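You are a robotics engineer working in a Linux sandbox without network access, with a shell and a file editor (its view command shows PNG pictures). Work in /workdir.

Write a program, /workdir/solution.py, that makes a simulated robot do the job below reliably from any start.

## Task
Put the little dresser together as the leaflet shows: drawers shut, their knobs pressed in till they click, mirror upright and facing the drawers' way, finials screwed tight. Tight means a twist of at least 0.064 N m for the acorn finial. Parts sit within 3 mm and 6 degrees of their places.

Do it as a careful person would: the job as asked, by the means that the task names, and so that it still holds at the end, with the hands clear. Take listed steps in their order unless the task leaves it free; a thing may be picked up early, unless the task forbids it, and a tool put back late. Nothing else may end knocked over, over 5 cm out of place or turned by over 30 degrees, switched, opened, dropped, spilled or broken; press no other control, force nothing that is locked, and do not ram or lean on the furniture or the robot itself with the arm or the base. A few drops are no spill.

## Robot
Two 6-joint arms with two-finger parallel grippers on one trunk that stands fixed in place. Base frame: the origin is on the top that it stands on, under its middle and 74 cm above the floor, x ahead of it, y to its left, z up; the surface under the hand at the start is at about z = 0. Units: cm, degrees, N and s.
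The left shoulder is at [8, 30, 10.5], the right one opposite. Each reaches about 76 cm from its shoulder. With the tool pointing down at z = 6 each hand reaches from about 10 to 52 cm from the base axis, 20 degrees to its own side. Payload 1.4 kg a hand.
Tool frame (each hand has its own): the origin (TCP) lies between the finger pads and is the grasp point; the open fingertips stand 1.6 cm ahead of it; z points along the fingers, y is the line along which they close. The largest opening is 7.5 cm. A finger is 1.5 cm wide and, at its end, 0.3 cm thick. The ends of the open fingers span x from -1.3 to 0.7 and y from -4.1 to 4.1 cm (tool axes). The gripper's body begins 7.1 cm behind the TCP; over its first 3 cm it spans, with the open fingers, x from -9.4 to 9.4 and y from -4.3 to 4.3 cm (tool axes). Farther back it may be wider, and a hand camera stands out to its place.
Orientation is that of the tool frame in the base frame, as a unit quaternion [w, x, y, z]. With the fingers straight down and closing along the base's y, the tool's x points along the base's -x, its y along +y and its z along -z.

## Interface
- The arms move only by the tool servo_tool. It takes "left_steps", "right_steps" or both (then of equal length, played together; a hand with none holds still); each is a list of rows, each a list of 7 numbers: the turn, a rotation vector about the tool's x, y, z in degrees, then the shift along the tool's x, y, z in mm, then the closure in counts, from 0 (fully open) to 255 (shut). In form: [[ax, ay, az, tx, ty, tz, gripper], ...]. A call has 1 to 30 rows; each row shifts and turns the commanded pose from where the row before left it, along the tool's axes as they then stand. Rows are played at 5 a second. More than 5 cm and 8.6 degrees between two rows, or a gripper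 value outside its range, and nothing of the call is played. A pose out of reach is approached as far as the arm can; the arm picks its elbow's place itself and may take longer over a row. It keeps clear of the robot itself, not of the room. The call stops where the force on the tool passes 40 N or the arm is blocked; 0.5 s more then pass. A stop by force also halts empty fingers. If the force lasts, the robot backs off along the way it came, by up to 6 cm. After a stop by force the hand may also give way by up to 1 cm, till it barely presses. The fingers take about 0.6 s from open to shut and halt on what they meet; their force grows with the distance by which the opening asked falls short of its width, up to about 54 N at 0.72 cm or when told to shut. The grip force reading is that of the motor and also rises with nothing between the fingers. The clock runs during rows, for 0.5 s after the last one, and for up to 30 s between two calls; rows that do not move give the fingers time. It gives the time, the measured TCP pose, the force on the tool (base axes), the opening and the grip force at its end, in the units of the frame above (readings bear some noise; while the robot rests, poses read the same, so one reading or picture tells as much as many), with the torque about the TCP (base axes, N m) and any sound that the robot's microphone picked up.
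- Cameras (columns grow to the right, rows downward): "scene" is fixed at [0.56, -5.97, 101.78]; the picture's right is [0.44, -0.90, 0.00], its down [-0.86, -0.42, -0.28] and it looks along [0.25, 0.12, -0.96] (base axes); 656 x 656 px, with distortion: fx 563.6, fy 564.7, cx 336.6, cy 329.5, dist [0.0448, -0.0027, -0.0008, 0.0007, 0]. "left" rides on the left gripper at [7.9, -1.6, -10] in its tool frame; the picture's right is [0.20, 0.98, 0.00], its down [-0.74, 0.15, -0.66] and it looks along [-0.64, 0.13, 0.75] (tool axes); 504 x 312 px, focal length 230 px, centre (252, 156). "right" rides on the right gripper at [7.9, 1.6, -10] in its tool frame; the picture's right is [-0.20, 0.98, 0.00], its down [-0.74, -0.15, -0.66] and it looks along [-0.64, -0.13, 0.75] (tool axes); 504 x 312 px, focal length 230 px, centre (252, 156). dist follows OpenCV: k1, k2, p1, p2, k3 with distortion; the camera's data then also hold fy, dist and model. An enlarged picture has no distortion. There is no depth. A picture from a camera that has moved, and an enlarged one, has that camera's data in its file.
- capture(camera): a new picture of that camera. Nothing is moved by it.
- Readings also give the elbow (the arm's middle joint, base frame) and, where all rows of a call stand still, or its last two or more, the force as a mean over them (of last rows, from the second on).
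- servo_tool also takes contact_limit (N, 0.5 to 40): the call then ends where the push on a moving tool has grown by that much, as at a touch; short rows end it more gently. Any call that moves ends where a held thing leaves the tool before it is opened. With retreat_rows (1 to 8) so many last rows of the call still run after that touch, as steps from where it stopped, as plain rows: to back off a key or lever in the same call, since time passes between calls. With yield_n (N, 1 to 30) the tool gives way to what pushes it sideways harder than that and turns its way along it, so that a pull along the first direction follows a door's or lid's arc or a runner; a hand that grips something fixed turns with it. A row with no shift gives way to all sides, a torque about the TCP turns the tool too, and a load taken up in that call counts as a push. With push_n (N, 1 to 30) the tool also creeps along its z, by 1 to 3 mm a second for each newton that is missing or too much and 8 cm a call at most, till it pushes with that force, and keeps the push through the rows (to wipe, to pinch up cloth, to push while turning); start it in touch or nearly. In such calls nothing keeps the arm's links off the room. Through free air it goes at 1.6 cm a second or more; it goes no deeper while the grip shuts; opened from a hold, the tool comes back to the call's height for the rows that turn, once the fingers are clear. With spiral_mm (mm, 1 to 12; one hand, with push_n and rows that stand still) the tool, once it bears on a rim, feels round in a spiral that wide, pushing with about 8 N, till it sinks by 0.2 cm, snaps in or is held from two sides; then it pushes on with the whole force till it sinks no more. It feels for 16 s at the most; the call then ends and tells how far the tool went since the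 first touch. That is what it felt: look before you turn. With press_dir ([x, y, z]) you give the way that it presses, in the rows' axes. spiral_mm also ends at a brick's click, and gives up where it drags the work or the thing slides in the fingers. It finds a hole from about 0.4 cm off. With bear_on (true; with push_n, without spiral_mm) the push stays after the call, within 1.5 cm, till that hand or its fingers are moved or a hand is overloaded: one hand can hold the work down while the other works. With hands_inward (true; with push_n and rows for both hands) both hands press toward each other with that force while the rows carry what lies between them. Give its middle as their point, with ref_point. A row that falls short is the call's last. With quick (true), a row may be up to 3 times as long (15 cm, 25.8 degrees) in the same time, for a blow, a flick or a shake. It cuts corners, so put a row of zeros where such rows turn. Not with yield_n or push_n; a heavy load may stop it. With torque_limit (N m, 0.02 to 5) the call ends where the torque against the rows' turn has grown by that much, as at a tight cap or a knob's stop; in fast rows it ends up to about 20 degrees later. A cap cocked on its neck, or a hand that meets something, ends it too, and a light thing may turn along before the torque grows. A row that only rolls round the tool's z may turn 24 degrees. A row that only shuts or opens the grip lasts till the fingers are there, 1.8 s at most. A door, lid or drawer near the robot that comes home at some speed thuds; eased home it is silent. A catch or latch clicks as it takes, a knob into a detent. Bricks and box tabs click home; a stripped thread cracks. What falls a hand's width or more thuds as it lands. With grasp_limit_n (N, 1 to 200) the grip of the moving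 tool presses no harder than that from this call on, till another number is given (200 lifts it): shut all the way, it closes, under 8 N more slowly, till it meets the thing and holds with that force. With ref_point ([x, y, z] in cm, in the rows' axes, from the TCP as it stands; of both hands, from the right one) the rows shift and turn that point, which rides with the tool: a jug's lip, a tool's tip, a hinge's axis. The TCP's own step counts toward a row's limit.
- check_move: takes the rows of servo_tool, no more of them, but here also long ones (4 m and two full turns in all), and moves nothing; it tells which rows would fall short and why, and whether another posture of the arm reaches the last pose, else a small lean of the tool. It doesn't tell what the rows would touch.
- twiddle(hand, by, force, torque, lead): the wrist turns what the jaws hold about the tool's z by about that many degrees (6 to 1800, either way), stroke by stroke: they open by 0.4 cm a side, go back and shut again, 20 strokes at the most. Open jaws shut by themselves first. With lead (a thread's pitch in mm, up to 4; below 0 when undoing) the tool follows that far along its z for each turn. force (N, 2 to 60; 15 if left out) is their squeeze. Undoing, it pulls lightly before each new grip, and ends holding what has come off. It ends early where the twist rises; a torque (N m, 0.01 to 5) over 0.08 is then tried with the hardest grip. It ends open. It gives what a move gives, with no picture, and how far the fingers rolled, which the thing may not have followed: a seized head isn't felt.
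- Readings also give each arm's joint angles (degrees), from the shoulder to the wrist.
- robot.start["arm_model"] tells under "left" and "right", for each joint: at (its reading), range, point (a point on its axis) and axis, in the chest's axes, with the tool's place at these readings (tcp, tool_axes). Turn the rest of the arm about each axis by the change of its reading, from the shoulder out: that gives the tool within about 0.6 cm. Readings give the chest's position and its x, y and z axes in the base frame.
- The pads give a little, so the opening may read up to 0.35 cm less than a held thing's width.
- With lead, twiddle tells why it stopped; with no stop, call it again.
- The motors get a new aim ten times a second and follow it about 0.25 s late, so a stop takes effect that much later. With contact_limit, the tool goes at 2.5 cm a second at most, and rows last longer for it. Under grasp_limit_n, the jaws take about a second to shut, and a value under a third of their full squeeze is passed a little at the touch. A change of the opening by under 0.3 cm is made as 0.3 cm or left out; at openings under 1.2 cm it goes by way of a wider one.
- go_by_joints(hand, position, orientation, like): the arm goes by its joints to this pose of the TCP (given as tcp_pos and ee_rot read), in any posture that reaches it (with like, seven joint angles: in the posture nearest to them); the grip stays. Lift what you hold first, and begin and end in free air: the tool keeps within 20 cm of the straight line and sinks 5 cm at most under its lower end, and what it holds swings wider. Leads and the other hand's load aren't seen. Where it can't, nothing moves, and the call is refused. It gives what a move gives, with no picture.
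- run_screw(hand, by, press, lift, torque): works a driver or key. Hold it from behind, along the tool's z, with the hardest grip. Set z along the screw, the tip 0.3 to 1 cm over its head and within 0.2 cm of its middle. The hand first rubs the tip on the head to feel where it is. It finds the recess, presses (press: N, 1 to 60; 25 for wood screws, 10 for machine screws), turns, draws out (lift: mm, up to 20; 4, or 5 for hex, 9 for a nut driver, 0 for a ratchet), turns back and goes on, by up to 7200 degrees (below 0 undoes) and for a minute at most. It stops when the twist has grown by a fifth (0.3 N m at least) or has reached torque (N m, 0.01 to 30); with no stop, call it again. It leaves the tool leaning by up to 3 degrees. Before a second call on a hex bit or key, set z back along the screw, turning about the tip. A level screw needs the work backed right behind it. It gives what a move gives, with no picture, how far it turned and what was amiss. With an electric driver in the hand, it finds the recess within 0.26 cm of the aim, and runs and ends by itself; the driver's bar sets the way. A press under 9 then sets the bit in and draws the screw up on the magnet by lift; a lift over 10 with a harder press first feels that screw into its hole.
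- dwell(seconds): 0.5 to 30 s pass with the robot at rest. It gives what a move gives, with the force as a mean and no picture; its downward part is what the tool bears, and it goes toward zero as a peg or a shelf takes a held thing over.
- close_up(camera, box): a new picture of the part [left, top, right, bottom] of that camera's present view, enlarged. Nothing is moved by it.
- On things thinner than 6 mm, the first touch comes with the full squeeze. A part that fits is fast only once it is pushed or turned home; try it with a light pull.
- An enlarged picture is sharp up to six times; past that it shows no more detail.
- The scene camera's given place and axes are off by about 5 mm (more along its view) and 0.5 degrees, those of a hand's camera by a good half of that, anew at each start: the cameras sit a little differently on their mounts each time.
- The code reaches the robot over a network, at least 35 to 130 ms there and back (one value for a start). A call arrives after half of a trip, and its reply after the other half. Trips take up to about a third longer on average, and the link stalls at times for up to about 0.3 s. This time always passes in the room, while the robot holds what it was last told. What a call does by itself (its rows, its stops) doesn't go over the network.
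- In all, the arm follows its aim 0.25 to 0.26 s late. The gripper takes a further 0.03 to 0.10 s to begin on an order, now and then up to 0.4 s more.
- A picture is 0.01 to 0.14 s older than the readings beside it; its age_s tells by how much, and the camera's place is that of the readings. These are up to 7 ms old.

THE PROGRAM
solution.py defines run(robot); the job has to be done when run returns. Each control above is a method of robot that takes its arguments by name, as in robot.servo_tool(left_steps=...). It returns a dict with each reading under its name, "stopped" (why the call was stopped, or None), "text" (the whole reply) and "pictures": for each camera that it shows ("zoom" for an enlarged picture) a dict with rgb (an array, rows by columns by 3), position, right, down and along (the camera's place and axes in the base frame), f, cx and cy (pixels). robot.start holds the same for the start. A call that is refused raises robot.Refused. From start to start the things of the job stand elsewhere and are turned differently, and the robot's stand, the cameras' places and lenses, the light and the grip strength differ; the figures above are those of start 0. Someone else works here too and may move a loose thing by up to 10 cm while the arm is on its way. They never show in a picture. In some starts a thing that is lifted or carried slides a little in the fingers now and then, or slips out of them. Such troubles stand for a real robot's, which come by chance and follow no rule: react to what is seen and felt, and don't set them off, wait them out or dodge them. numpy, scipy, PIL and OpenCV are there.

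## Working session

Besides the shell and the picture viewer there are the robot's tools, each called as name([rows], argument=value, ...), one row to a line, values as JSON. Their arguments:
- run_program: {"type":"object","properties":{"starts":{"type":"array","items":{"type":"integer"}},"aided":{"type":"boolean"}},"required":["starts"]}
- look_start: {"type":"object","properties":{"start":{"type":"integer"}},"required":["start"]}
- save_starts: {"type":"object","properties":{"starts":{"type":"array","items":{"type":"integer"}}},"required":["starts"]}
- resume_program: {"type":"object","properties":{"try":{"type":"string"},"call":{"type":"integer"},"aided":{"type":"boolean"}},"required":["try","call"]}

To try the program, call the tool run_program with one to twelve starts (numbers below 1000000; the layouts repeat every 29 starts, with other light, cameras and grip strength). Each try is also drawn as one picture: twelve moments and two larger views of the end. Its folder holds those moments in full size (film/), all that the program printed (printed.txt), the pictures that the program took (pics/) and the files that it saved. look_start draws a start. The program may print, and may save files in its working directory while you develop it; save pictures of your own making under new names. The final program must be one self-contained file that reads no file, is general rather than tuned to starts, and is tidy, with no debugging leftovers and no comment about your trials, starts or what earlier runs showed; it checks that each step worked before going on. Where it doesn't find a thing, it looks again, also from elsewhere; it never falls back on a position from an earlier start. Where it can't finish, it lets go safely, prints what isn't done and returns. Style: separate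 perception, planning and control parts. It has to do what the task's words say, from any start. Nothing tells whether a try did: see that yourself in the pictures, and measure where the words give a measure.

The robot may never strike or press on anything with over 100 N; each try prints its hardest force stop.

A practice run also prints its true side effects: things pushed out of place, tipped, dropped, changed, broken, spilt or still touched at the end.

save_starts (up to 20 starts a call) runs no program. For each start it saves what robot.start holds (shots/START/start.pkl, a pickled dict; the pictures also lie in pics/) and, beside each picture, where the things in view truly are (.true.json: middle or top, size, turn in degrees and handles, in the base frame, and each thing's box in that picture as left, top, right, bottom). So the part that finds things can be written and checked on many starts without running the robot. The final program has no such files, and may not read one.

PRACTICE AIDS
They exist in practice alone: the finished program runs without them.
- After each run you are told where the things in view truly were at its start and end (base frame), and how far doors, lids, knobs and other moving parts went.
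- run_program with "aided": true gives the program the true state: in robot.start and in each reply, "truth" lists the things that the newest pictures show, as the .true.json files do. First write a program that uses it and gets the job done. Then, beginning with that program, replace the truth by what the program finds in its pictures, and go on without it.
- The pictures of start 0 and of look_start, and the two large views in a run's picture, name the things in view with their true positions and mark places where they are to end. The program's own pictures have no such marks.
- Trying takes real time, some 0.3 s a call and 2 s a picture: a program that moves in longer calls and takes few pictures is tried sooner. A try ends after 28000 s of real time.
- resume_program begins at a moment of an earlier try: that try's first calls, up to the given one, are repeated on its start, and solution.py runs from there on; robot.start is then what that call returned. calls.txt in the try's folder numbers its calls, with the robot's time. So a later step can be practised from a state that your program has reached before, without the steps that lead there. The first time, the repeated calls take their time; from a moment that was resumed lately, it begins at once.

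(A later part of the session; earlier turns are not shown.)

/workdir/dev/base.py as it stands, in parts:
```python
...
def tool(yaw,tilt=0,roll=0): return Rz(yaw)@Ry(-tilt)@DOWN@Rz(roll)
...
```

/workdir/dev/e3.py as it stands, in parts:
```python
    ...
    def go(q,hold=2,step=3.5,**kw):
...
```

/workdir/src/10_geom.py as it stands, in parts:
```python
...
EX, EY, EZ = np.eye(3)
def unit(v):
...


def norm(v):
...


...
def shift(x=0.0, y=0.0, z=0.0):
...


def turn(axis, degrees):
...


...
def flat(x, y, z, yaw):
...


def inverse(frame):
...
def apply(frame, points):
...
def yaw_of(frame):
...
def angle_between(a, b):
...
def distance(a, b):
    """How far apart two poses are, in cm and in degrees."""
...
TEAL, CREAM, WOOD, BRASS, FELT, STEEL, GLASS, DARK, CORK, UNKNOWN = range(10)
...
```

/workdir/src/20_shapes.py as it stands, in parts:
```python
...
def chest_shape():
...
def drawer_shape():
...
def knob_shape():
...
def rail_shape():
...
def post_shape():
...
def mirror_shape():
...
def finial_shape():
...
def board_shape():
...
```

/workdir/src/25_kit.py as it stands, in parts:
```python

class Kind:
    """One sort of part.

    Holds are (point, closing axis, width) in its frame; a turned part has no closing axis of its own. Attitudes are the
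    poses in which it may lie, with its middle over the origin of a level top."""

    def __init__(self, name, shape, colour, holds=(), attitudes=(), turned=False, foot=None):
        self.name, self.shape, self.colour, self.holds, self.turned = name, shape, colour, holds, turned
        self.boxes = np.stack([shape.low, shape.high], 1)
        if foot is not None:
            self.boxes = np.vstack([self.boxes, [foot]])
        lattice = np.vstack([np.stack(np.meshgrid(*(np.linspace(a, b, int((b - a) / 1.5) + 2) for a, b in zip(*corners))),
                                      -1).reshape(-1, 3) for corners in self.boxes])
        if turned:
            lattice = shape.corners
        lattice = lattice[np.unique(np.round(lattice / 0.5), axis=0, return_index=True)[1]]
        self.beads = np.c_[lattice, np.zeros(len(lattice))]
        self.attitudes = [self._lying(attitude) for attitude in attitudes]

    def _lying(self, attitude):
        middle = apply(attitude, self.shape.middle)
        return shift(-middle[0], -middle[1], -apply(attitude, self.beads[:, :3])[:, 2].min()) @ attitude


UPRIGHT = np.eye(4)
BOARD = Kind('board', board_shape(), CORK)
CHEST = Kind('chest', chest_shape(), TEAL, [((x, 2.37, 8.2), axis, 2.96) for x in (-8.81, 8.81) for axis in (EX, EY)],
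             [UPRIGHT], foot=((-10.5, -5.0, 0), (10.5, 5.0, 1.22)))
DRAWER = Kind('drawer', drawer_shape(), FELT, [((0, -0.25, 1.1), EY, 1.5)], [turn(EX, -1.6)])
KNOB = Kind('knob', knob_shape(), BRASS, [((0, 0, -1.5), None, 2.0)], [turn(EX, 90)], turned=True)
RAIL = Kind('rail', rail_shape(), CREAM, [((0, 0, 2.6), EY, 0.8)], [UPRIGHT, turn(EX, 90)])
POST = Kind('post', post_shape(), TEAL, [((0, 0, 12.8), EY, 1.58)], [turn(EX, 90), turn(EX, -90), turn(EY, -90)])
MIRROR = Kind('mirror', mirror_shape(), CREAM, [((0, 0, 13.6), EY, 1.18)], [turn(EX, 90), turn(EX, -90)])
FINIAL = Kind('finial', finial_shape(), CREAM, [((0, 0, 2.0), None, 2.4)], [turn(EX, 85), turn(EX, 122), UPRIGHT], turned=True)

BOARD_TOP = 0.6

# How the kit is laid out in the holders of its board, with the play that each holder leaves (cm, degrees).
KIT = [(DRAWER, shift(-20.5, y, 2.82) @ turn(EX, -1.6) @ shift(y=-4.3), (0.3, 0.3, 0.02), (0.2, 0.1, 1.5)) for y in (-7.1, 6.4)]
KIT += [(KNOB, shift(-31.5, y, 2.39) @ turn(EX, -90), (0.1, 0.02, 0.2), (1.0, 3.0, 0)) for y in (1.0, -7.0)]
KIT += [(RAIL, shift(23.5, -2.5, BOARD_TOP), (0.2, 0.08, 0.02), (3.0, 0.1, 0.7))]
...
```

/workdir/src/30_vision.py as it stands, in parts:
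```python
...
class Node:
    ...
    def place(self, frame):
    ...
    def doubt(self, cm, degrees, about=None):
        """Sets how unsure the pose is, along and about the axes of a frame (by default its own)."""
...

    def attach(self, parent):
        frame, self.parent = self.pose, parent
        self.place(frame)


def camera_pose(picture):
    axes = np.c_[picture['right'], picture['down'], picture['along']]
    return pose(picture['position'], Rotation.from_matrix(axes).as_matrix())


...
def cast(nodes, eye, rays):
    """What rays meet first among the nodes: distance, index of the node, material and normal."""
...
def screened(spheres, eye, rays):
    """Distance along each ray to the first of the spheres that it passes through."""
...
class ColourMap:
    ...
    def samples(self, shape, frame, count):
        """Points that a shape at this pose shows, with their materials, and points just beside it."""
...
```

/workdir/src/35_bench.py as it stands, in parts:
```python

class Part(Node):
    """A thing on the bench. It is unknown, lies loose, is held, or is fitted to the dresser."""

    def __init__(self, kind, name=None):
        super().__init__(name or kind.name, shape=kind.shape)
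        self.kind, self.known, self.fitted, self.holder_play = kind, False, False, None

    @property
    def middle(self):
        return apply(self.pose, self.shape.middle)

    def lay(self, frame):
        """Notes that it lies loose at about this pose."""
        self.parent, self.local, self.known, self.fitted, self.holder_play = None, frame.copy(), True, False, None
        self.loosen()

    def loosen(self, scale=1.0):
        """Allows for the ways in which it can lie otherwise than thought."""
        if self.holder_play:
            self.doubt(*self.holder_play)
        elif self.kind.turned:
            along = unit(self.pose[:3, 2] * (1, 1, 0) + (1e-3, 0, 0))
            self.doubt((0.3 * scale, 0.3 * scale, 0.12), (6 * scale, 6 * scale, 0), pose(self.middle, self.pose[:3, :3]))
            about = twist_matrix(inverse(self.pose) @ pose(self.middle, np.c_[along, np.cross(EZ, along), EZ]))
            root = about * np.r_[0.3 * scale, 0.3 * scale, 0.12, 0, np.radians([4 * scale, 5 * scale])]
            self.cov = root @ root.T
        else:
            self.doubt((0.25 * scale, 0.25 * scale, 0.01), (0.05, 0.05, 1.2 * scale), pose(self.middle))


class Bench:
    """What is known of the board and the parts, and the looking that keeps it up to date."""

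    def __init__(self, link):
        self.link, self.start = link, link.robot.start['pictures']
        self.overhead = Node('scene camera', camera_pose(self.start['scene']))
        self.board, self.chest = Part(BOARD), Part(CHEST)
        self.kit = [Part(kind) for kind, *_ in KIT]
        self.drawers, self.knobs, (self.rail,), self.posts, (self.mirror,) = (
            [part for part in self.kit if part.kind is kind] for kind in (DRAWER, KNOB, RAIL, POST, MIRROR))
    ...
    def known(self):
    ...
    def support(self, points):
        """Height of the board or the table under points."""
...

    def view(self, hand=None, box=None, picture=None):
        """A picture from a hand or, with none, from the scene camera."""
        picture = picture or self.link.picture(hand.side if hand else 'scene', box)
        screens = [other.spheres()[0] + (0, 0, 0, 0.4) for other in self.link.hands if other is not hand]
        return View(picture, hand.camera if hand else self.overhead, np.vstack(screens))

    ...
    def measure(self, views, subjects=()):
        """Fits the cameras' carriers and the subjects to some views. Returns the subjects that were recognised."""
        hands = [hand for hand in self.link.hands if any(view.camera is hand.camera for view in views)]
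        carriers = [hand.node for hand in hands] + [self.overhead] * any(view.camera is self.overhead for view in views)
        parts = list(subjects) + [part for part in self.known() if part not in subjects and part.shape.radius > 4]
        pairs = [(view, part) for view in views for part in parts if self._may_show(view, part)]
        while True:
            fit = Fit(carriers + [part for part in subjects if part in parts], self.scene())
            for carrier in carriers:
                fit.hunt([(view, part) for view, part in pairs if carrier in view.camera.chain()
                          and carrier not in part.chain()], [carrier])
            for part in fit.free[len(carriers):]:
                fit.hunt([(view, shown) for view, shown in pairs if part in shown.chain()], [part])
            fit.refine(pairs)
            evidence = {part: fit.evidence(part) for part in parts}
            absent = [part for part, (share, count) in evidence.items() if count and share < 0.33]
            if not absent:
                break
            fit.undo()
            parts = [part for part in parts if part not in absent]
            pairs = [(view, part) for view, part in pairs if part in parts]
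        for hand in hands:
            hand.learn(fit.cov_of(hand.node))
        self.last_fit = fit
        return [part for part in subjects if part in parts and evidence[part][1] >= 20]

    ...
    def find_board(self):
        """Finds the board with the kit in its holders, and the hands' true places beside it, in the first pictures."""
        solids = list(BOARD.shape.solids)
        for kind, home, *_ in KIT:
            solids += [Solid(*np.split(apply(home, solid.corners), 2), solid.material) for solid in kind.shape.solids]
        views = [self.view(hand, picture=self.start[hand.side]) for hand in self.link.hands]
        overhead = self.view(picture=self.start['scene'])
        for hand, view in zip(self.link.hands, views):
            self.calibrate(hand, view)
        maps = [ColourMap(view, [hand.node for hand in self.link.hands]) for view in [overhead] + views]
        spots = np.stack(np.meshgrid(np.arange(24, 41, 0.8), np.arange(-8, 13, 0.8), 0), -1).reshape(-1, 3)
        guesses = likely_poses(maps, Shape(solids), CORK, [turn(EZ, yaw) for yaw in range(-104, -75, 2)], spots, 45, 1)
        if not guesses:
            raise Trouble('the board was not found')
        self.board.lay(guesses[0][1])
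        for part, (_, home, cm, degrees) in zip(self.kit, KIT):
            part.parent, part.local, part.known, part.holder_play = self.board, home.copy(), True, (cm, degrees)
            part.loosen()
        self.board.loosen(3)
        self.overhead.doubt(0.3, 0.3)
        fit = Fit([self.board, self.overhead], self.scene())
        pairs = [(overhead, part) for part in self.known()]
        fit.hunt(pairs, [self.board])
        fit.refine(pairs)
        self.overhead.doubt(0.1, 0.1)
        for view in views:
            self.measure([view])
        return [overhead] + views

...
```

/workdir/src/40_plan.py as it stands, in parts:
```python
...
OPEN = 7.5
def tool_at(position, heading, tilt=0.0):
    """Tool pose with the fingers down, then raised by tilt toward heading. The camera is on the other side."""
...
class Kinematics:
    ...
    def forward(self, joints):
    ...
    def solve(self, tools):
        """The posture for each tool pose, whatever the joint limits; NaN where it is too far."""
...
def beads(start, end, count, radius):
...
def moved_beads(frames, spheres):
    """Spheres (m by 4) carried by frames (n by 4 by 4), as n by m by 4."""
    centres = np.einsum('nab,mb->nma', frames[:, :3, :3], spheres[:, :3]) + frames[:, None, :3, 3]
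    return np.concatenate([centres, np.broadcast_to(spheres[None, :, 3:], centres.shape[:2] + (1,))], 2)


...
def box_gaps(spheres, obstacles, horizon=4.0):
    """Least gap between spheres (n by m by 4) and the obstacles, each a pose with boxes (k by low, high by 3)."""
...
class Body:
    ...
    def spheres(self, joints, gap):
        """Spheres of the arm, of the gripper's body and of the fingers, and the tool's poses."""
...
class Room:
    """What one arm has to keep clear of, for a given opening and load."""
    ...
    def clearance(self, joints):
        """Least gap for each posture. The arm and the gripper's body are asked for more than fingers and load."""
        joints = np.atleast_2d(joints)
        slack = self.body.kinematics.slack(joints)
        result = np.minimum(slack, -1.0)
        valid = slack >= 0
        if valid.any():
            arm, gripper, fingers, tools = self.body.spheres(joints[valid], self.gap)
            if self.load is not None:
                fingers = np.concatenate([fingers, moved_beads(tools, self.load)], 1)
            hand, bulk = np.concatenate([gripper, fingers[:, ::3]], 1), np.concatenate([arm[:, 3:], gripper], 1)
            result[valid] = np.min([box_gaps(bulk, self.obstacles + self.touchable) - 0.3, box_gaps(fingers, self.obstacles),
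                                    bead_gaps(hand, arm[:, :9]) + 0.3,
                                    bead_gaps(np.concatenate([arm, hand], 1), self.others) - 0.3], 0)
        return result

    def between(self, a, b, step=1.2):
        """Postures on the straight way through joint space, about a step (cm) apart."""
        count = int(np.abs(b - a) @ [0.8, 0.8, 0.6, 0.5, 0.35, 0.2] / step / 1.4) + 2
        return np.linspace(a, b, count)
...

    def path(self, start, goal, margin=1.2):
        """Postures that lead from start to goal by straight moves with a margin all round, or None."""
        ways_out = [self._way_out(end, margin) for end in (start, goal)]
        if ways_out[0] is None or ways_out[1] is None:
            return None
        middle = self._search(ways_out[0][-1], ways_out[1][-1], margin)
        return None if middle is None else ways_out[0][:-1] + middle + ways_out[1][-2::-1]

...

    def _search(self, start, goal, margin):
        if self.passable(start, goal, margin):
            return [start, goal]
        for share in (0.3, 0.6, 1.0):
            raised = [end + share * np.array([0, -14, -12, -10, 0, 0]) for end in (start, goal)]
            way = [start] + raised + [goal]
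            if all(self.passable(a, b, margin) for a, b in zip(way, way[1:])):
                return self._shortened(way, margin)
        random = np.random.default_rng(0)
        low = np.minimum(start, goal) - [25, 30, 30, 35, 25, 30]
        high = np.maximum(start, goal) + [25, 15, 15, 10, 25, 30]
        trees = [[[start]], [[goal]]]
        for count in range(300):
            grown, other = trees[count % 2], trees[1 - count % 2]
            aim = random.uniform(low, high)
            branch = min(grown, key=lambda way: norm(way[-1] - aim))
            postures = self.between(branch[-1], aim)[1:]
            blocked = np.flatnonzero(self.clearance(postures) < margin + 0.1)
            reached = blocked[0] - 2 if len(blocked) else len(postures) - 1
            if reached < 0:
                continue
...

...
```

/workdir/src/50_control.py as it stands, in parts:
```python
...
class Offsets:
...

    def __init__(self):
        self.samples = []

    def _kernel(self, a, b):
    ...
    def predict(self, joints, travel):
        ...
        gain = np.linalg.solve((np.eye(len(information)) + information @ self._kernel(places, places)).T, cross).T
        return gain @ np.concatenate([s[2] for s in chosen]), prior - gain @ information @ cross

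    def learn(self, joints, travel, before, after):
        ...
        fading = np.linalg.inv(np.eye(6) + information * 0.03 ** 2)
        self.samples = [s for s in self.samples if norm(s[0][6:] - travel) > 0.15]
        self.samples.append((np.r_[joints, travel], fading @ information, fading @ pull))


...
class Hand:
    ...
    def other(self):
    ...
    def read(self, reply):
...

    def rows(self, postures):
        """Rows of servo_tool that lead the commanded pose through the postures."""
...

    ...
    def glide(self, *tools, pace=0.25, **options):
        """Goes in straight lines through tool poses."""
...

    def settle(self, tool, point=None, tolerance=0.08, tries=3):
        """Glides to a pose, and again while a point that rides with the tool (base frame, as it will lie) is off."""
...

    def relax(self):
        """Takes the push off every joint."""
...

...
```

```bash
cd /workdir && df -h /workdir | tail -1 && ls runs/007_start0/pics | head -8 && cat runs/007_start0/calls.txt | head -5 && tail -c 1500 runs/011_start0/printed.txt && cat dev/mont.py && python3 - <<'E'
import pickle
s=pickle.load(open('shots/0/start.pkl','rb')); print(s.keys()); print({k:(v.shape if hasattr(v,'shape') else v) for k,v in s['pictures']['left'].items()})
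E
```

```text
/dev/vda        252G  2.2G   79G   3% /
000_left.json
000_left.png
000_right.json
000_right.png
000_scene.json
000_scene.png
005_scene.json
005_scene.png
1 1.8 s servo_tool
2 5.0 s servo_tool
3 7.6 s servo_tool
4 7.7 s capture
5 7.9 s close_up
he row's line, as far along as the tool got ['pictures']
t: 33.6
left_tcp_pos: [36.0, 43.65, 3.01]
left_ee_rot: [0.372, -0.193, 0.905, 0.079]
left_force: [1.5, 1.1, -2.2]
left_moment: [0.0, -0.07, -0.03]
left_finger_gap: 0.0
left_grasp_force: 41.3
left_joint angles: [-24.7, -9.1, 0.0, 144.9, -0.5, 89.5, -0.4]
left_elbow: [4.01, 29.08, 36.6]
right_tcp_pos:
p [36.  43.6  3. ] lead [  0.3  10.    6.1 -16.4   0.5   0.4] tau [-0.15, 0.29, -0.06, -0.17, -0.11, 0.04] F [1.6, 0.3, -1.5] None ['pictures']
p [35.6 43.5  3.2] lead [ 0.2 -0.4 -1.   0.3  0.4  0.3] tau [-0.36, 1.27, 1.42, 0.43, -0.2, -0.0] F [0.6, -0.7, -4.7] None ['pictures']
push
p [36.  43.8  2.4] lead [ 0.2  1.1  0.8 -2.1  0.5  0.4] tau [-0.37, -0.81, -0.82, -0.21, -0.21, -0.0] F [0.0, -1.0, 3.2] None ['pictures']
p [36.1 43.9  1.6] lead [ 0.1 -0.4 -0.8  1.7  0.5  0.4] tau [-0.31, -2.18, -1.53, -0.35, -0.12, -0.03] F [-2.8, -2.2, 8.5] None ['pictures']
t: 40.1
left_tcp_pos: [36.13, 43.85, 1.55]
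left_ee_rot: [0.379, -0.194, 0.901, 0.081]
left_force: [-2.8, -2.2, 8.5]
left_mean force: [-2.71, -2.45, 8.69]
left_moment: [-0.01, 0.17, -0.03]
left_finger_gap: 0.0
left_grasp_force: 41.6
left_joint angles: [-24.9, -6.6, 0.0, 147.4, -6.4, 89.5, -0.4]
left_
p [36.1 43.9  1.6] lead [ 0.1 -0.4 -0.8  1.7  0.5  0.4] tau [-0.68, -2.09, -1.31, -0.24, -0.28, 0.02] F [-2.7, -3.5, 8.3] None ['pictures']
p [35.7 43.6  2.9] lead [ 0.2 -2.3 -3.2  4.6  0.5  0.3] tau [-0.16, 1.14, 1.1, 0.31, -0.08, -0.02] F [0.9, 0.0, -4.2] None ['pictures']
import sys
from PIL import Image, ImageDraw
def mont(files,cols,out='dev/m.png',scale=1.0,label=True):
    ims=[Image.open(f).convert('RGB') if isinstance(f,str) else Image.fromarray(f) for f in files]
    ims=[i.resize((int(i.width*scale),int(i.height*scale)),Image.LANCZOS) if scale!=1 else i for i in ims]
    w=max(i.width for i in ims); h=max(i.height for i in ims)
    W=Image.new('RGB',(w*cols,h*((len(ims)+cols-1)//cols)))
    for k,i in enumerate(ims):
        if label and isinstance(files[k],str): ImageDraw.Draw(i).text((2,2),files[k].split('/')[-1][:-4],fill=(255,255,0))
        W.paste(i,((k%cols)*w,(k//cols)*h))
    W.save(out)
if __name__=='__main__':
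    mont(sys.argv[3:],int(sys.argv[1]),scale=float(sys.argv[2]))
dict_keys(['stopped', 'text', 't', 'left_tcp_pos', 'left_ee_rot', 'left_force', 'left_moment', 'left_finger_gap', 'left_grasp_force', 'left_joint angles', 'left_elbow', 'right_tcp_pos', 'right_ee_rot', 'right_force', 'right_moment', 'right_finger_gap', 'right_grasp_force', 'right_joint angles', 'right_elbow', 'chest position', 'chest axes', 'pictures', 'arm_model'])
{'position': (3,), 'right': (3,), 'down': (3,), 'along': (3,), 'f': 229.8, 'cx': 252.0, 'cy': 156.0, 'age_s': 0.112, 'rgb': (312, 504, 3)}
```

```bash
cd /workdir && cp -r src dev/src_old && python3 - <<'E'
import re
p='src/25_kit.py'
open(p,'w').write('''

class Kind:
    """One sort of part.

    Holds are (point, closing axis, width, cost) in its frame; a turned part can be spun about its z to suit them.
    Attitudes are the poses in which it may lie, with its middle over the origin of a level top."""

    def __init__(self, name, shape, colour, holds=(), attitudes=(), turned=False, foot=None):
        self.name, self.shape, self.colour, self.turned = name, shape, colour, turned
        self.boxes = np.stack([shape.low, shape.high], 1)
        if foot is not None:
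            self.boxes = np.vstack([self.boxes, [foot]])
        lattice = np.vstack([np.stack(np.meshgrid(*(np.linspace(a, b, int((b - a) / 1.5) + 2) for a, b in zip(*corners))),
                                      -1).reshape(-1, 3) for corners in self.boxes])
        if turned:
            lattice = shape.corners
        lattice = lattice[np.unique(np.round(lattice / 0.5), axis=0, return_index=True)[1]]
        self.beads = np.c_[lattice, np.zeros(len(lattice))]
        self.attitudes = [self._lying(attitude) for attitude in attitudes]
        self.grips = [Grip(np.array(point, float), sign * axis, angle, depth, width, cost)
                      for point, axis, width, cost in holds for sign in ((1,) if turned else (1, -1))
                      for angle in range(0, 360, 5) for depth in (0.3, 0.7, 1.05)]

    def _lying(self, attitude):
        middle = apply(attitude, self.shape.middle)
        return shift(-middle[0], -middle[1], -apply(attitude, self.beads[:, :3])[:, 2].min()) @ attitude


class Grip:
    """A pose of the tool in a part's frame. The hold's point lies between the pads, by depth ahead of the TCP."""

    def __init__(self, point, axis, angle, depth, width, cost):
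        self.point, self.axis, self.width, self.cost = point, axis, width, cost + 0.5 * depth
        self.tool = pose(point, np.c_[np.cross(axis, -EZ), axis, -EZ]) @ turn(EY, angle) @ shift(0.15, 0, -depth)


UPRIGHT = np.eye(4)
BOARD = Kind('board', board_shape(), CORK)
CHEST = Kind('chest', chest_shape(), TEAL, [((x, 2.37, 8.35), axis, 2.96, 0) for x in (-8.81, 8.81) for axis in (EX, EY)],
             [UPRIGHT], foot=((-10.5, -5.0, 0), (10.5, 5.0, 1.22)))
DRAWER = Kind('drawer', drawer_shape(), FELT, [((0, -0.25, 0.7), EY, 1.5, 0)], [turn(EX, -1.6)])
KNOB = Kind('knob', knob_shape(), BRASS, [((0, 0, -1.5), EY, 2.0, 0)], [turn(EX, 90)], turned=True)
RAIL = Kind('rail', rail_shape(), CREAM, [((0, 0, 2.6), EY, 0.8, 0)], [UPRIGHT, turn(EX, 90)])
POST = Kind('post', post_shape(), TEAL, [((0, 0, 11.6), EY, 1.58, 0)], [turn(EX, 90), turn(EX, -90), turn(EY, -90)])
MIRROR = Kind('mirror', mirror_shape(), CREAM, [((0, 0, 13.6), EY, 1.18, 0)], [turn(EX, 90), turn(EX, -90)])
FINIAL = Kind('finial', finial_shape(), CREAM, [((0, 0, 2.0), EY, 2.4, 0)], [turn(EX, 85), turn(EX, 122), UPRIGHT], turned=True)

BOARD_TOP = 0.6

# How the kit is laid out in the holders of its board, with the play that each holder leaves (cm, degrees).
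KIT = [(DRAWER, shift(-20.5, y, 2.82) @ turn(EX, -1.6) @ shift(y=-4.3), (0.3, 0.3, 0.02), (0.2, 0.1, 1.5)) for y in (-7.1, 6.4)]
KIT += [(KNOB, shift(-31.5, y, 2.39) @ turn(EX, -90), (0.1, 0.02, 0.2), (1.0, 3.0, 0)) for y in (1.0, -7.0)]
KIT += [(RAIL, shift(23.5, -2.5, BOARD_TOP), (0.2, 0.08, 0.02), (3.0, 0.1, 0.7))]
KIT += [(POST, flat(x, -9.5, BOARD_TOP, yaw), (0.1, 0.1, 0.03), (4.0, 4.0, 3.0)) for x, yaw in ((17.5, 0), (24.5, 180))]
KIT += [(MIRROR, shift(23.5, 5.5, BOARD_TOP), (0.2, 0.08, 0.02), (2.0, 0.1, 0.7))]


class Seat:
    """Where a part belongs on another one.

    It goes in along an axis, first touches at the point mouth (both in its own frame) and then has depth to go."""

    def __init__(self, part, base, local, axis, mouth, depth, play):
        self.part, self.base, self.local, self.depth, self.play = part, base, local, depth, play
        self.axis, self.mouth = np.array(axis, float), np.array(mouth, float)

    def pose(self, short=0.0):
        """The part's pose when it still has so far to go."""
        return self.base.pose @ self.local @ pose(-short * self.axis)

    @property
    def way_in(self):
        return self.pose()[:3, :3] @ self.axis

    @property
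    def entry(self):
        return apply(self.pose(self.depth), self.mouth)

    def short(self):
        """How far the part still has to go."""
        return float((apply(self.pose(), self.mouth) - apply(self.part.pose, self.mouth)) @ self.way_in)

    def aside(self):
        """How far the part's leading end lies beside its line, as a vector."""
        return apply(self.part.pose, self.mouth) - apply(self.pose(self.short()), self.mouth)

    def slant(self):
        if self.part.kind.turned:
            return angle_between(self.part.pose[:3, 2], self.pose()[:3, 2])
        return distance(self.part.pose, self.pose())[1]
''')
p='src/35_bench.py'; t=open(p).read()
a=t.index('class Part(Node)'); b=t.index('class Bench')
t=t[:a]+'''class Part(Node):
    """A thing on the bench. It is unknown, lies loose or in its holder, is held, or is fitted to the dresser."""

    def __init__(self, kind):
        super().__init__(kind.name, shape=kind.shape)
        self.kind, self.known, self.fitted, self.play, self.pivot = kind, False, False, None, np.eye(4)

    @property
    def middle(self):
        return apply(self.pose, self.shape.middle)

    @property
    def corners(self):
        return apply(self.pose, self.shape.corners)

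    def lay(self, frame):
        """Notes that it lies loose at about this pose."""
        self.parent, self.local, self.known, self.fitted, self.play = None, frame.copy(), True, False, None
        self.loosen()

    def ride(self, parent, frame, play, pivot=np.eye(4)):
        """Notes that it sits in or on something, with some play (cm, degrees) about a frame given in its own."""
        self.parent, self.known, self.fitted, self.play, self.pivot = parent, True, False, play, pivot
        self.place(frame)
        self.loosen()

    def loosen(self, scale=1.0):
        """Allows for the ways in which it can lie otherwise than thought."""
        if self.play:
            self.doubt(*(scale * np.array(spread) for spread in self.play), self.pose @ self.pivot)
        elif self.kind.turned:
            along = unit(self.pose[:3, 2] * (1, 1, 0) + (1e-3, 0, 0))
            self.doubt((0.3 * scale, 0.3 * scale, 0.12), (0, 4 * scale, 5 * scale),
                       pose(self.middle, np.c_[along, np.cross(EZ, along), EZ]))
        else:
            self.doubt((0.25 * scale, 0.25 * scale, 0.01), (0.05, 0.05, 1.2 * scale), pose(self.middle))


'''+t[b:]
t=t.replace('''            part.parent, part.local, part.known, part.holder_play = self.board, home.copy(), True, (cm, degrees)
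            part.loosen()
''','''            part.ride(self.board, self.board.pose @ home, (cm, degrees))
''')
t=t.replace('''        parts = list(subjects) + [part for part in self.known() if part not in subjects and part.shape.radius > 4]
''','''        parts = list(subjects) + [part for part in (self.board, self.chest) if part.known and part not in subjects]
''')
t=t.replace('''        for view in views:
            self.measure([view])
''','''        for view in views:
            self.measure([view], [part for part in self.kit if part.shape.radius > 4])
''')
t=t.replace('''    def view(self, hand=None''','''    def resting(self, part):
        """The pose in which a part comes to lie when it is let go where it is."""
        frame = part.pose
        if part.kind.turned:
            attitude = min(part.kind.attitudes, key=lambda other: abs(other[2, 2] - frame[2, 2]))
            yaw = np.degrees(np.arctan2(frame[0, 2], -frame[1, 2]))
        else:
            attitude = max(part.kind.attitudes, key=lambda other: other[2, :3] @ frame[2, :3])
            yaw = yaw_of(frame[:3, :3] @ attitude[:3, :3].T)
        return flat(*part.middle[:2], self.support(part.middle), yaw) @ attitude

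    def view(self, hand=None''')
open(p,'w').write(t)

p='src/30_vision.py'; t=open(p).read()
a=t.index('    def attach(self, parent)'); b=t.index('def camera_pose')
t=t[:a].rstrip('\n')+'\n\n\n'+t[b:]
open(p,'w').write(t)

p='src/40_plan.py'; t=open(p).read()
a=t.index('    def path(self, start'); b=t.index('    def _search')
t=t[:a]+'''    def path(self, start, goal, margin):
        """Postures that lead from start to goal by straight moves with a margin all round, or None."""
        lines = []
        for end in (start, goal):
            way_out = self.way_out(end, margin)
            if way_out is None:
                return None
            lines.append([end] + list(self._line(end, np.linspace(0, 1, int(norm(way_out) + 1.99))[1:, None] * way_out)))
        middle = self._search(lines[0][-1], lines[1][-1], margin - 0.05)
        return None if middle is None else lines[0][:-1] + middle + lines[1][-2::-1]

    def _line(self, joints, shifts):
        kinematics = self.body.kinematics
        tools = np.tile(kinematics.forward(joints), (len(shifts), 1, 1))
        tools[:, :3, 3] += shifts
        return np.clip(kinematics.solve(tools), kinematics.limits[:, 0] + 0.5, kinematics.limits[:, 1] - 0.5)

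    def way_out(self, joints, margin, least=0.0):
        """A short straight shift of the tool from a tight place to one with the margin, or None."""
        here = self.clearance(joints)[0]
        if here >= margin and not least:
            return np.zeros(3)
        back = -self.body.kinematics.forward(joints)[:3, 2]
        directions = [back, EZ, unit(back + EZ)] + [unit(EZ * up + flat(0, 0, 0, a)[:3, 0]) for up in (1, 0) for a in range(0, 360, 45)]
        lengths, best = np.arange(0.5, 9, 0.5), (np.inf, None)
        for index, direction in enumerate(directions):
            if index == 3 and best[0] < 8:
                break
            gaps = self.clearance(self._line(joints, lengths[:, None] * direction))
            free = (gaps >= margin) & (lengths >= least)
            if free.any():
                end = int(np.argmax(free))
                cost = np.sum(np.maximum(margin - gaps[:end], 0)) + 30 * max(0, min(here, 0.5) - gaps[:end + 1].min())
                if cost < best[0]:
                    best = cost, direction * lengths[end]
        return best[1]

'''+t[b:]
t=t.replace("        return result\n\n\n\ndef paced","        return result\n\n\ndef paced")
open(p,'w').write(t)

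p='src/50_control.py'; t=open(p).read()
t=t.replace('''        self.samples = [s for s in self.samples if norm(s[0][6:] - travel) > 0.15]
        self.samples.append((np.r_[joints, travel], fading @ information, fading @ pull))
''','''        information, pull = fading @ information, fading @ pull
        if self.samples and norm(self.samples[-1][0][6:] - travel) < 0.25:
            _, earlier, earlier_pull = self.samples.pop()
            information, pull = information + earlier, pull + earlier_pull
        self.samples.append((np.r_[joints, travel], information, pull))
        self.rest = np.zeros(6)
        self.rest = new_mean - self.predict(joints, travel)[0]
''')
t=t.replace('''    def __init__(self):
        self.samples = []
''','''    def __init__(self):
        self.samples, self.rest = [], np.zeros(6)
''')
t=t.replace("return gain @ np.concatenate([s[2] for s in chosen]), prior","return self.rest + gain @ np.concatenate([s[2] for s in chosen]), prior")
open(p,'w').write(t)
E
cat > src/45_planner.py <<'E'


REST = np.array([0.0, -28.0, 22.0, -24.0, 0.0, 0.0])

# The table, the camera's mast and the arms' foot plates in the base frame; what stands behind the board in its frame.
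FURNITURE = np.array([((-30, -90, -9), (110, 90, 0)), ((-9, -6, 0), (6, 6, 12)), ((-30, -4, 12), (2, 4, 90)),
                      ((-1, 20, 0), (13, 40, 1)), ((-1, -40, 0), (13, -20, 1)), ((-30, 58, 0), (110, 90, 90))], float)
BACKDROP = np.array([((-50, 15.5, 0), (-10, 40, 12))]
                    + [((-12, 15.5 + 1.6 * step, 0), (48, 40, 4.6 * (step + 1))) for step in range(6)], float)


class Choice:
    """A hand, a grip, and the part's poses when it is taken and when it is let go."""

    def __init__(self, score, hand, grip, start, end):
        self.score, self.hand, self.grip, self.start, self.end = score, hand, grip, start, end


class Planner:
    """Chooses grips, viewpoints and routes among the things on the bench."""

    SPARE = 1.4

    def __init__(self, bench):
        self.bench, self.hands = bench, bench.link.hands

    def obstacles(self, without=()):
        bench, held = self.bench, [hand.load for hand in self.hands]
        found = [(np.eye(4), FURNITURE), (bench.board.pose, BACKDROP)]
        if not bench.chest.known:
            found.append((bench.board.pose, np.array([((-18, -17, 0), (18, 15, 9.5))], float)))
        return found + [(part.pose, part.kind.boxes) for part in bench.known() if part not in without and part not in held]

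    def room(self, hand, gap=None, without=(), touchable=(), alone=False):
        """The room for a hand as it is now. With alone, it is empty and the other arm is taken to be out of the way."""
        others = hand.other.body.parts[0][1] if alone else hand.other.bulk()
        load = None if alone or not hand.load else np.c_[apply(hand.load.local, hand.load.kind.beads[:, :3]), hand.load.kind.beads[:, 3]]
        return Room(hand.body, self.obstacles(tuple(without) + tuple(touchable)), others, hand.gap if gap is None else gap,
                    load, [(part.pose, part.kind.boxes) for part in touchable])

    def rate(self, hand, part, grips, frames, lying):
        """For each grip, how well it suits the best of some poses of the part (below zero: not at all), and that pose."""
        tools = np.array(frames)[None] @ np.array([grip.tool for grip in grips])[:, None]
        joints = hand.kinematics.solve(tools)
        slack = hand.kinematics.slack(joints - hand.offset)
        widths = np.broadcast_to(np.array([grip.width for grip in grips])[:, None], slack.shape)
        scores = np.full(slack.shape, -9.0)
        for width in np.unique(widths):
            chosen = (widths == width) & (slack > 3) & (tools[..., 2, 2] < 0.1)
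            if chosen.any():
                room = self.room(hand, width + self.SPARE, alone=True, without=[part] * (not lying),
                                 touchable=[part] * (lying and part.kind.turned))
                gaps = room.clearance(joints[chosen])
                scores[chosen] = np.where(gaps > 0.05, np.minimum(gaps, 0.6) + np.minimum(slack[chosen], 15) / 30, -9)
        if part.kind.turned:
            scores -= 1.0 * tools[..., 2, 1] ** 2
        scores -= 0.15 * (1 + tools[..., 2, 2])
        return scores.max(1), scores.argmax(1)

    @staticmethod
    def spun(part, frame, lying):
        """The poses that are as good as a given one. A turned part that lies is taken from its sides."""
        if not part.kind.turned:
            return [frame]
        if not lying or abs(frame[2, 2]) > 0.9:
            return [frame @ turn(EZ, spin) for spin in range(0, 360, 15)]
        level = np.degrees(np.arctan2(frame[2, 1], frame[2, 0]))
        return [frame @ turn(EZ, level + half + lean) for half in (0, 180) for lean in (0, -15, 15, -30, 30)]

    def choose(self, part, start, ends, hands, setting_down=False, liking=None):
        """The best way to take a part from one pose to others with a single grip, or None."""
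        best = None
        for hand in hands:
            grips, starts = part.kind.grips, self.spun(part, start, True)
            scores, taken = self.rate(hand, part, grips, starts, start is part.local or np.allclose(start, part.pose))
            total = scores - [grip.cost for grip in grips]
            chosen = np.flatnonzero(scores > 0)
            for end in ends:
                if len(chosen):
                    variants = self.spun(part, end, setting_down)
                    scores, left = self.rate(hand, part, [grips[i] for i in chosen], variants, False)
                    total[chosen] += scores / len(ends)
                    chosen, left = chosen[scores > 0], left[scores > 0]
            for index, variant in zip(chosen, left if len(chosen) else []):
                score = total[index] + (liking(variants[variant] @ grips[index].tool) if liking else 0)
                if best is None or score > best.score:
                    best = Choice(score, hand, grips[index], starts[taken[index]], variants[variant])
        return best

    def vantage(self, hand, points, across=None, toward=None, spheres=np.zeros((0, 4))):
        """A posture from which a hand's camera sees some points, if it can be at right angles to one direction and
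        along another. It keeps clear of the spheres, too."""
        points, kinematics = np.asarray(points), hand.kinematics
        target = points.mean(0)
        bearing = np.degrees(np.arctan2(*(target - kinematics.points[0])[1::-1]))
        turns = np.array([turn(EZ, bearing + heading) @ turn(EX, lean) @ tool_at((0, 0, 0), 0, tilt)
                          for heading in range(-120, 121, 15) for lean in (-30, 0, 30) for tilt in range(-30, 61, 15)])
        spots = apply(hand.camera.local, [far * unit((right, down, 1)) for far in (18, 22, 27, 34)
                                          for right in (-0.5, 0, 0.5) for down in (-0.38, -0.15)])
        tools = np.repeat(turns, len(spots), 0)
        tools[:, :3, 3] = target - np.einsum('nab,mb->nma', turns[:, :3, :3], spots).reshape(-1, 3)
        joints = np.vstack([hand.posture, kinematics.solve(tools)])
        joints = joints[kinematics.slack(joints) > 3]
        cameras = kinematics.forward(joints) @ hand.camera.local
        rays = target - cameras[:, :3, 3]
        far, rays = np.linalg.norm(rays, axis=1), unit(rays)
        local = np.einsum('nab,na->nb', cameras[:, :3, :3], rays)
        scores = -far / 14 - np.abs(joints - hand.posture).max(1) / 300 + 0.15 * (np.abs(joints - hand.posture).max(1) < 0.1)
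        scores -= 9 * ((np.abs(local[:, 0]) > 0.7 * local[:, 2]) | (np.abs(local[:, 1] + 0.2 * local[:, 2]) > 0.3 * local[:, 2]))
        scores += (0 if across is None else -1.5 * (rays @ unit(across)) ** 2) + (0 if toward is None else 1.5 * rays @ unit(toward))
        room = self.room(hand, OPEN)
        room.others = np.vstack([room.others, spheres])
        order, best = np.argsort(-scores)[:1600], (-np.inf, None)
        screens = np.vstack([*hand.other.spheres(), spheres])
        for batch in np.array_split(order, len(order) // 80 + 1):
            if len(batch) and scores[batch[0]] > best[0]:
                for index in batch[room.clearance(joints[batch]) > 2.0][::2]:
                    if scores[index] > best[0]:
                        score = scores[index] + 2.5 * (self._seen(cameras[index, :3, 3], points, screens) - 1)
                        best = max(best, (score, index))
        return None if best[1] is None else joints[best[1]]

    def _seen(self, eye, points, screens):
        """The share of the points that nothing hides from an eye."""
        far, rays = np.linalg.norm(points - eye, axis=1), unit(points - eye)
        return np.mean(np.minimum(cast(self.bench.known(), eye, rays)[0] + 0.5, screened(screens, eye, rays)) > far)

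    def chest_route(self):
        """Poses that lead the chest, clear of the kit, to where both arms can work on it; none if it is there."""
        bench, board = self.bench, self.bench.board.pose
        local = inverse(board) @ bench.chest.pose
        now = np.r_[local[:2, 3], yaw_of(local)]
        ahead = float(np.clip(apply(inverse(board), (34, board[1, 3], 0))[1], -3, 5))
        outline = np.array([(x, y, 1.5, 0) for x in np.linspace(-11.4, 11.4, 17) for y in np.linspace(-5.7, 5.7, 9)
                            if abs(x) > 11 or abs(y) > 5.5])
        obstacles = [(part.pose, part.kind.boxes) for part in bench.known() if part is not bench.chest]
        small = [(part.pose, part.kind.boxes) for part in bench.finials if part.known]

        def frames(states):
            return np.array([board @ flat(x, y, BOARD_TOP, yaw) for x, y, yaw in states])

        def leg(a, b):
            return list(np.linspace(a, b, int(max(norm(b[:2] - a[:2]) / 0.7, abs(b[2] - a[2]) / 4)) + 2)[1:])

        def cramped(states):
            return 10 * np.sum(1.2 - box_gaps(moved_beads(frames(states), outline), obstacles, 1.2))

        def unhandy(state):
            return 0.3 * abs(state[0]) + cramped([state]) + 4 - box_gaps(moved_beads(frames([state]), outline), small)[0]

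        goal = min((np.array([x, ahead, 0.0]) for x in (0, -1, -2, -3)), key=unhandy)
        if abs(now[2]) < 6 and abs(now[0] - goal[0]) < 2 and abs(now[1] - goal[1]) < 2 and unhandy(now) < unhandy(goal) + 1.5:
            return []
        routes = []
        for yaw in {0.0, 360.0 * np.sign(now[2]) * (abs(now[2]) > 140)}:
            for x, y in itertools.product((-3, -1.5, 0, 1.5), (-3, 0, 3)):
                for share in (0.0, 0.4):
                    marks = [now, np.r_[x, y, now[2] + share * (yaw - now[2]) / 2], np.r_[x, y, yaw - share * (yaw - now[2]) / 2],
                             np.r_[goal[:2], yaw]]
                    routes.append(sum((leg(a, b) for a, b in zip(marks, marks[1:])), []))
            routes.append(leg(now, np.r_[goal[:2], yaw]))
        return list(frames(min(routes, key=lambda states: len(states) + 2 * cramped(states[::2]))))

    def drag(self, route):
        """The hand and grip that can lead the chest farthest along a route, with the poses that it reaches."""
        chest, best = self.bench.chest, (0, None)
        grips = [grip for grip in chest.kind.grips if grip.tool[2, 2] < -0.999 and grip.tool[2, 3] > 9.3]
        for hand, grip in itertools.product(self.hands, grips):
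            joints = hand.kinematics.solve(np.array([chest.pose] + route) @ grip.tool)
            gaps = self.room(hand, grip.width + self.SPARE, without=[chest], alone=True).clearance(joints)
            slack = hand.kinematics.slack(joints - hand.offset)
            count = int(np.argmin(np.r_[(gaps > 1.0) & (slack > 5), False])) - 1
            score = count + min(gaps[:count + 1].min(initial=9), 3) / 6 + min(slack[:count + 1].min(initial=40), 40) / 80
            if count > 0 and score > best[0]:
                best = score, Choice(score, hand, grip, chest.pose, route[:count])
        return best[1]
E
python3 - <<'E'
p='/workdir/src/50_control.py'; t=open(p).read()
t=t.replace('''    def rows(self, postures):''','''    def bulk(self):
        """Spheres that fill all of it, with its load."""
        arm, fingers = self.spheres()
        load = moved_beads(self.load.pose[None], self.load.kind.beads)[0, ::3] if self.load else np.zeros((0, 4))
        return np.vstack([arm, fingers[::2], load])

    def rows(self, postures):''')
a=t.index('    def settle(self'); b=t.index('    def relax')
t=t[:a]+'''    def settle(self, tool, point=None, tolerance=0.08, tries=4):
        """Glides to a pose, and again while a point that rides with the tool (base frame, as it will lie) is off."""
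        local = np.zeros(3) if point is None else apply(inverse(tool), point)
        extra = np.zeros(6)
        for _ in range(tries):
            if norm(apply(self.pose, local) - apply(tool, local)) < tolerance and distance(self.pose, tool)[1] < 1.2:
                break
            before = self.joints
            self.glide(tool, extra=extra)
            left = self.kinematics.solve(tool) - self.posture
            stuck = (np.abs(self.joints - before) < 0.05) & (np.abs(left) > 0.07)
            extra = np.where(stuck, extra + 0.15 * np.sign(left), 0)

'''+t[b:]
open(p,'w').write(t)
E
```

```text
(no output)
```

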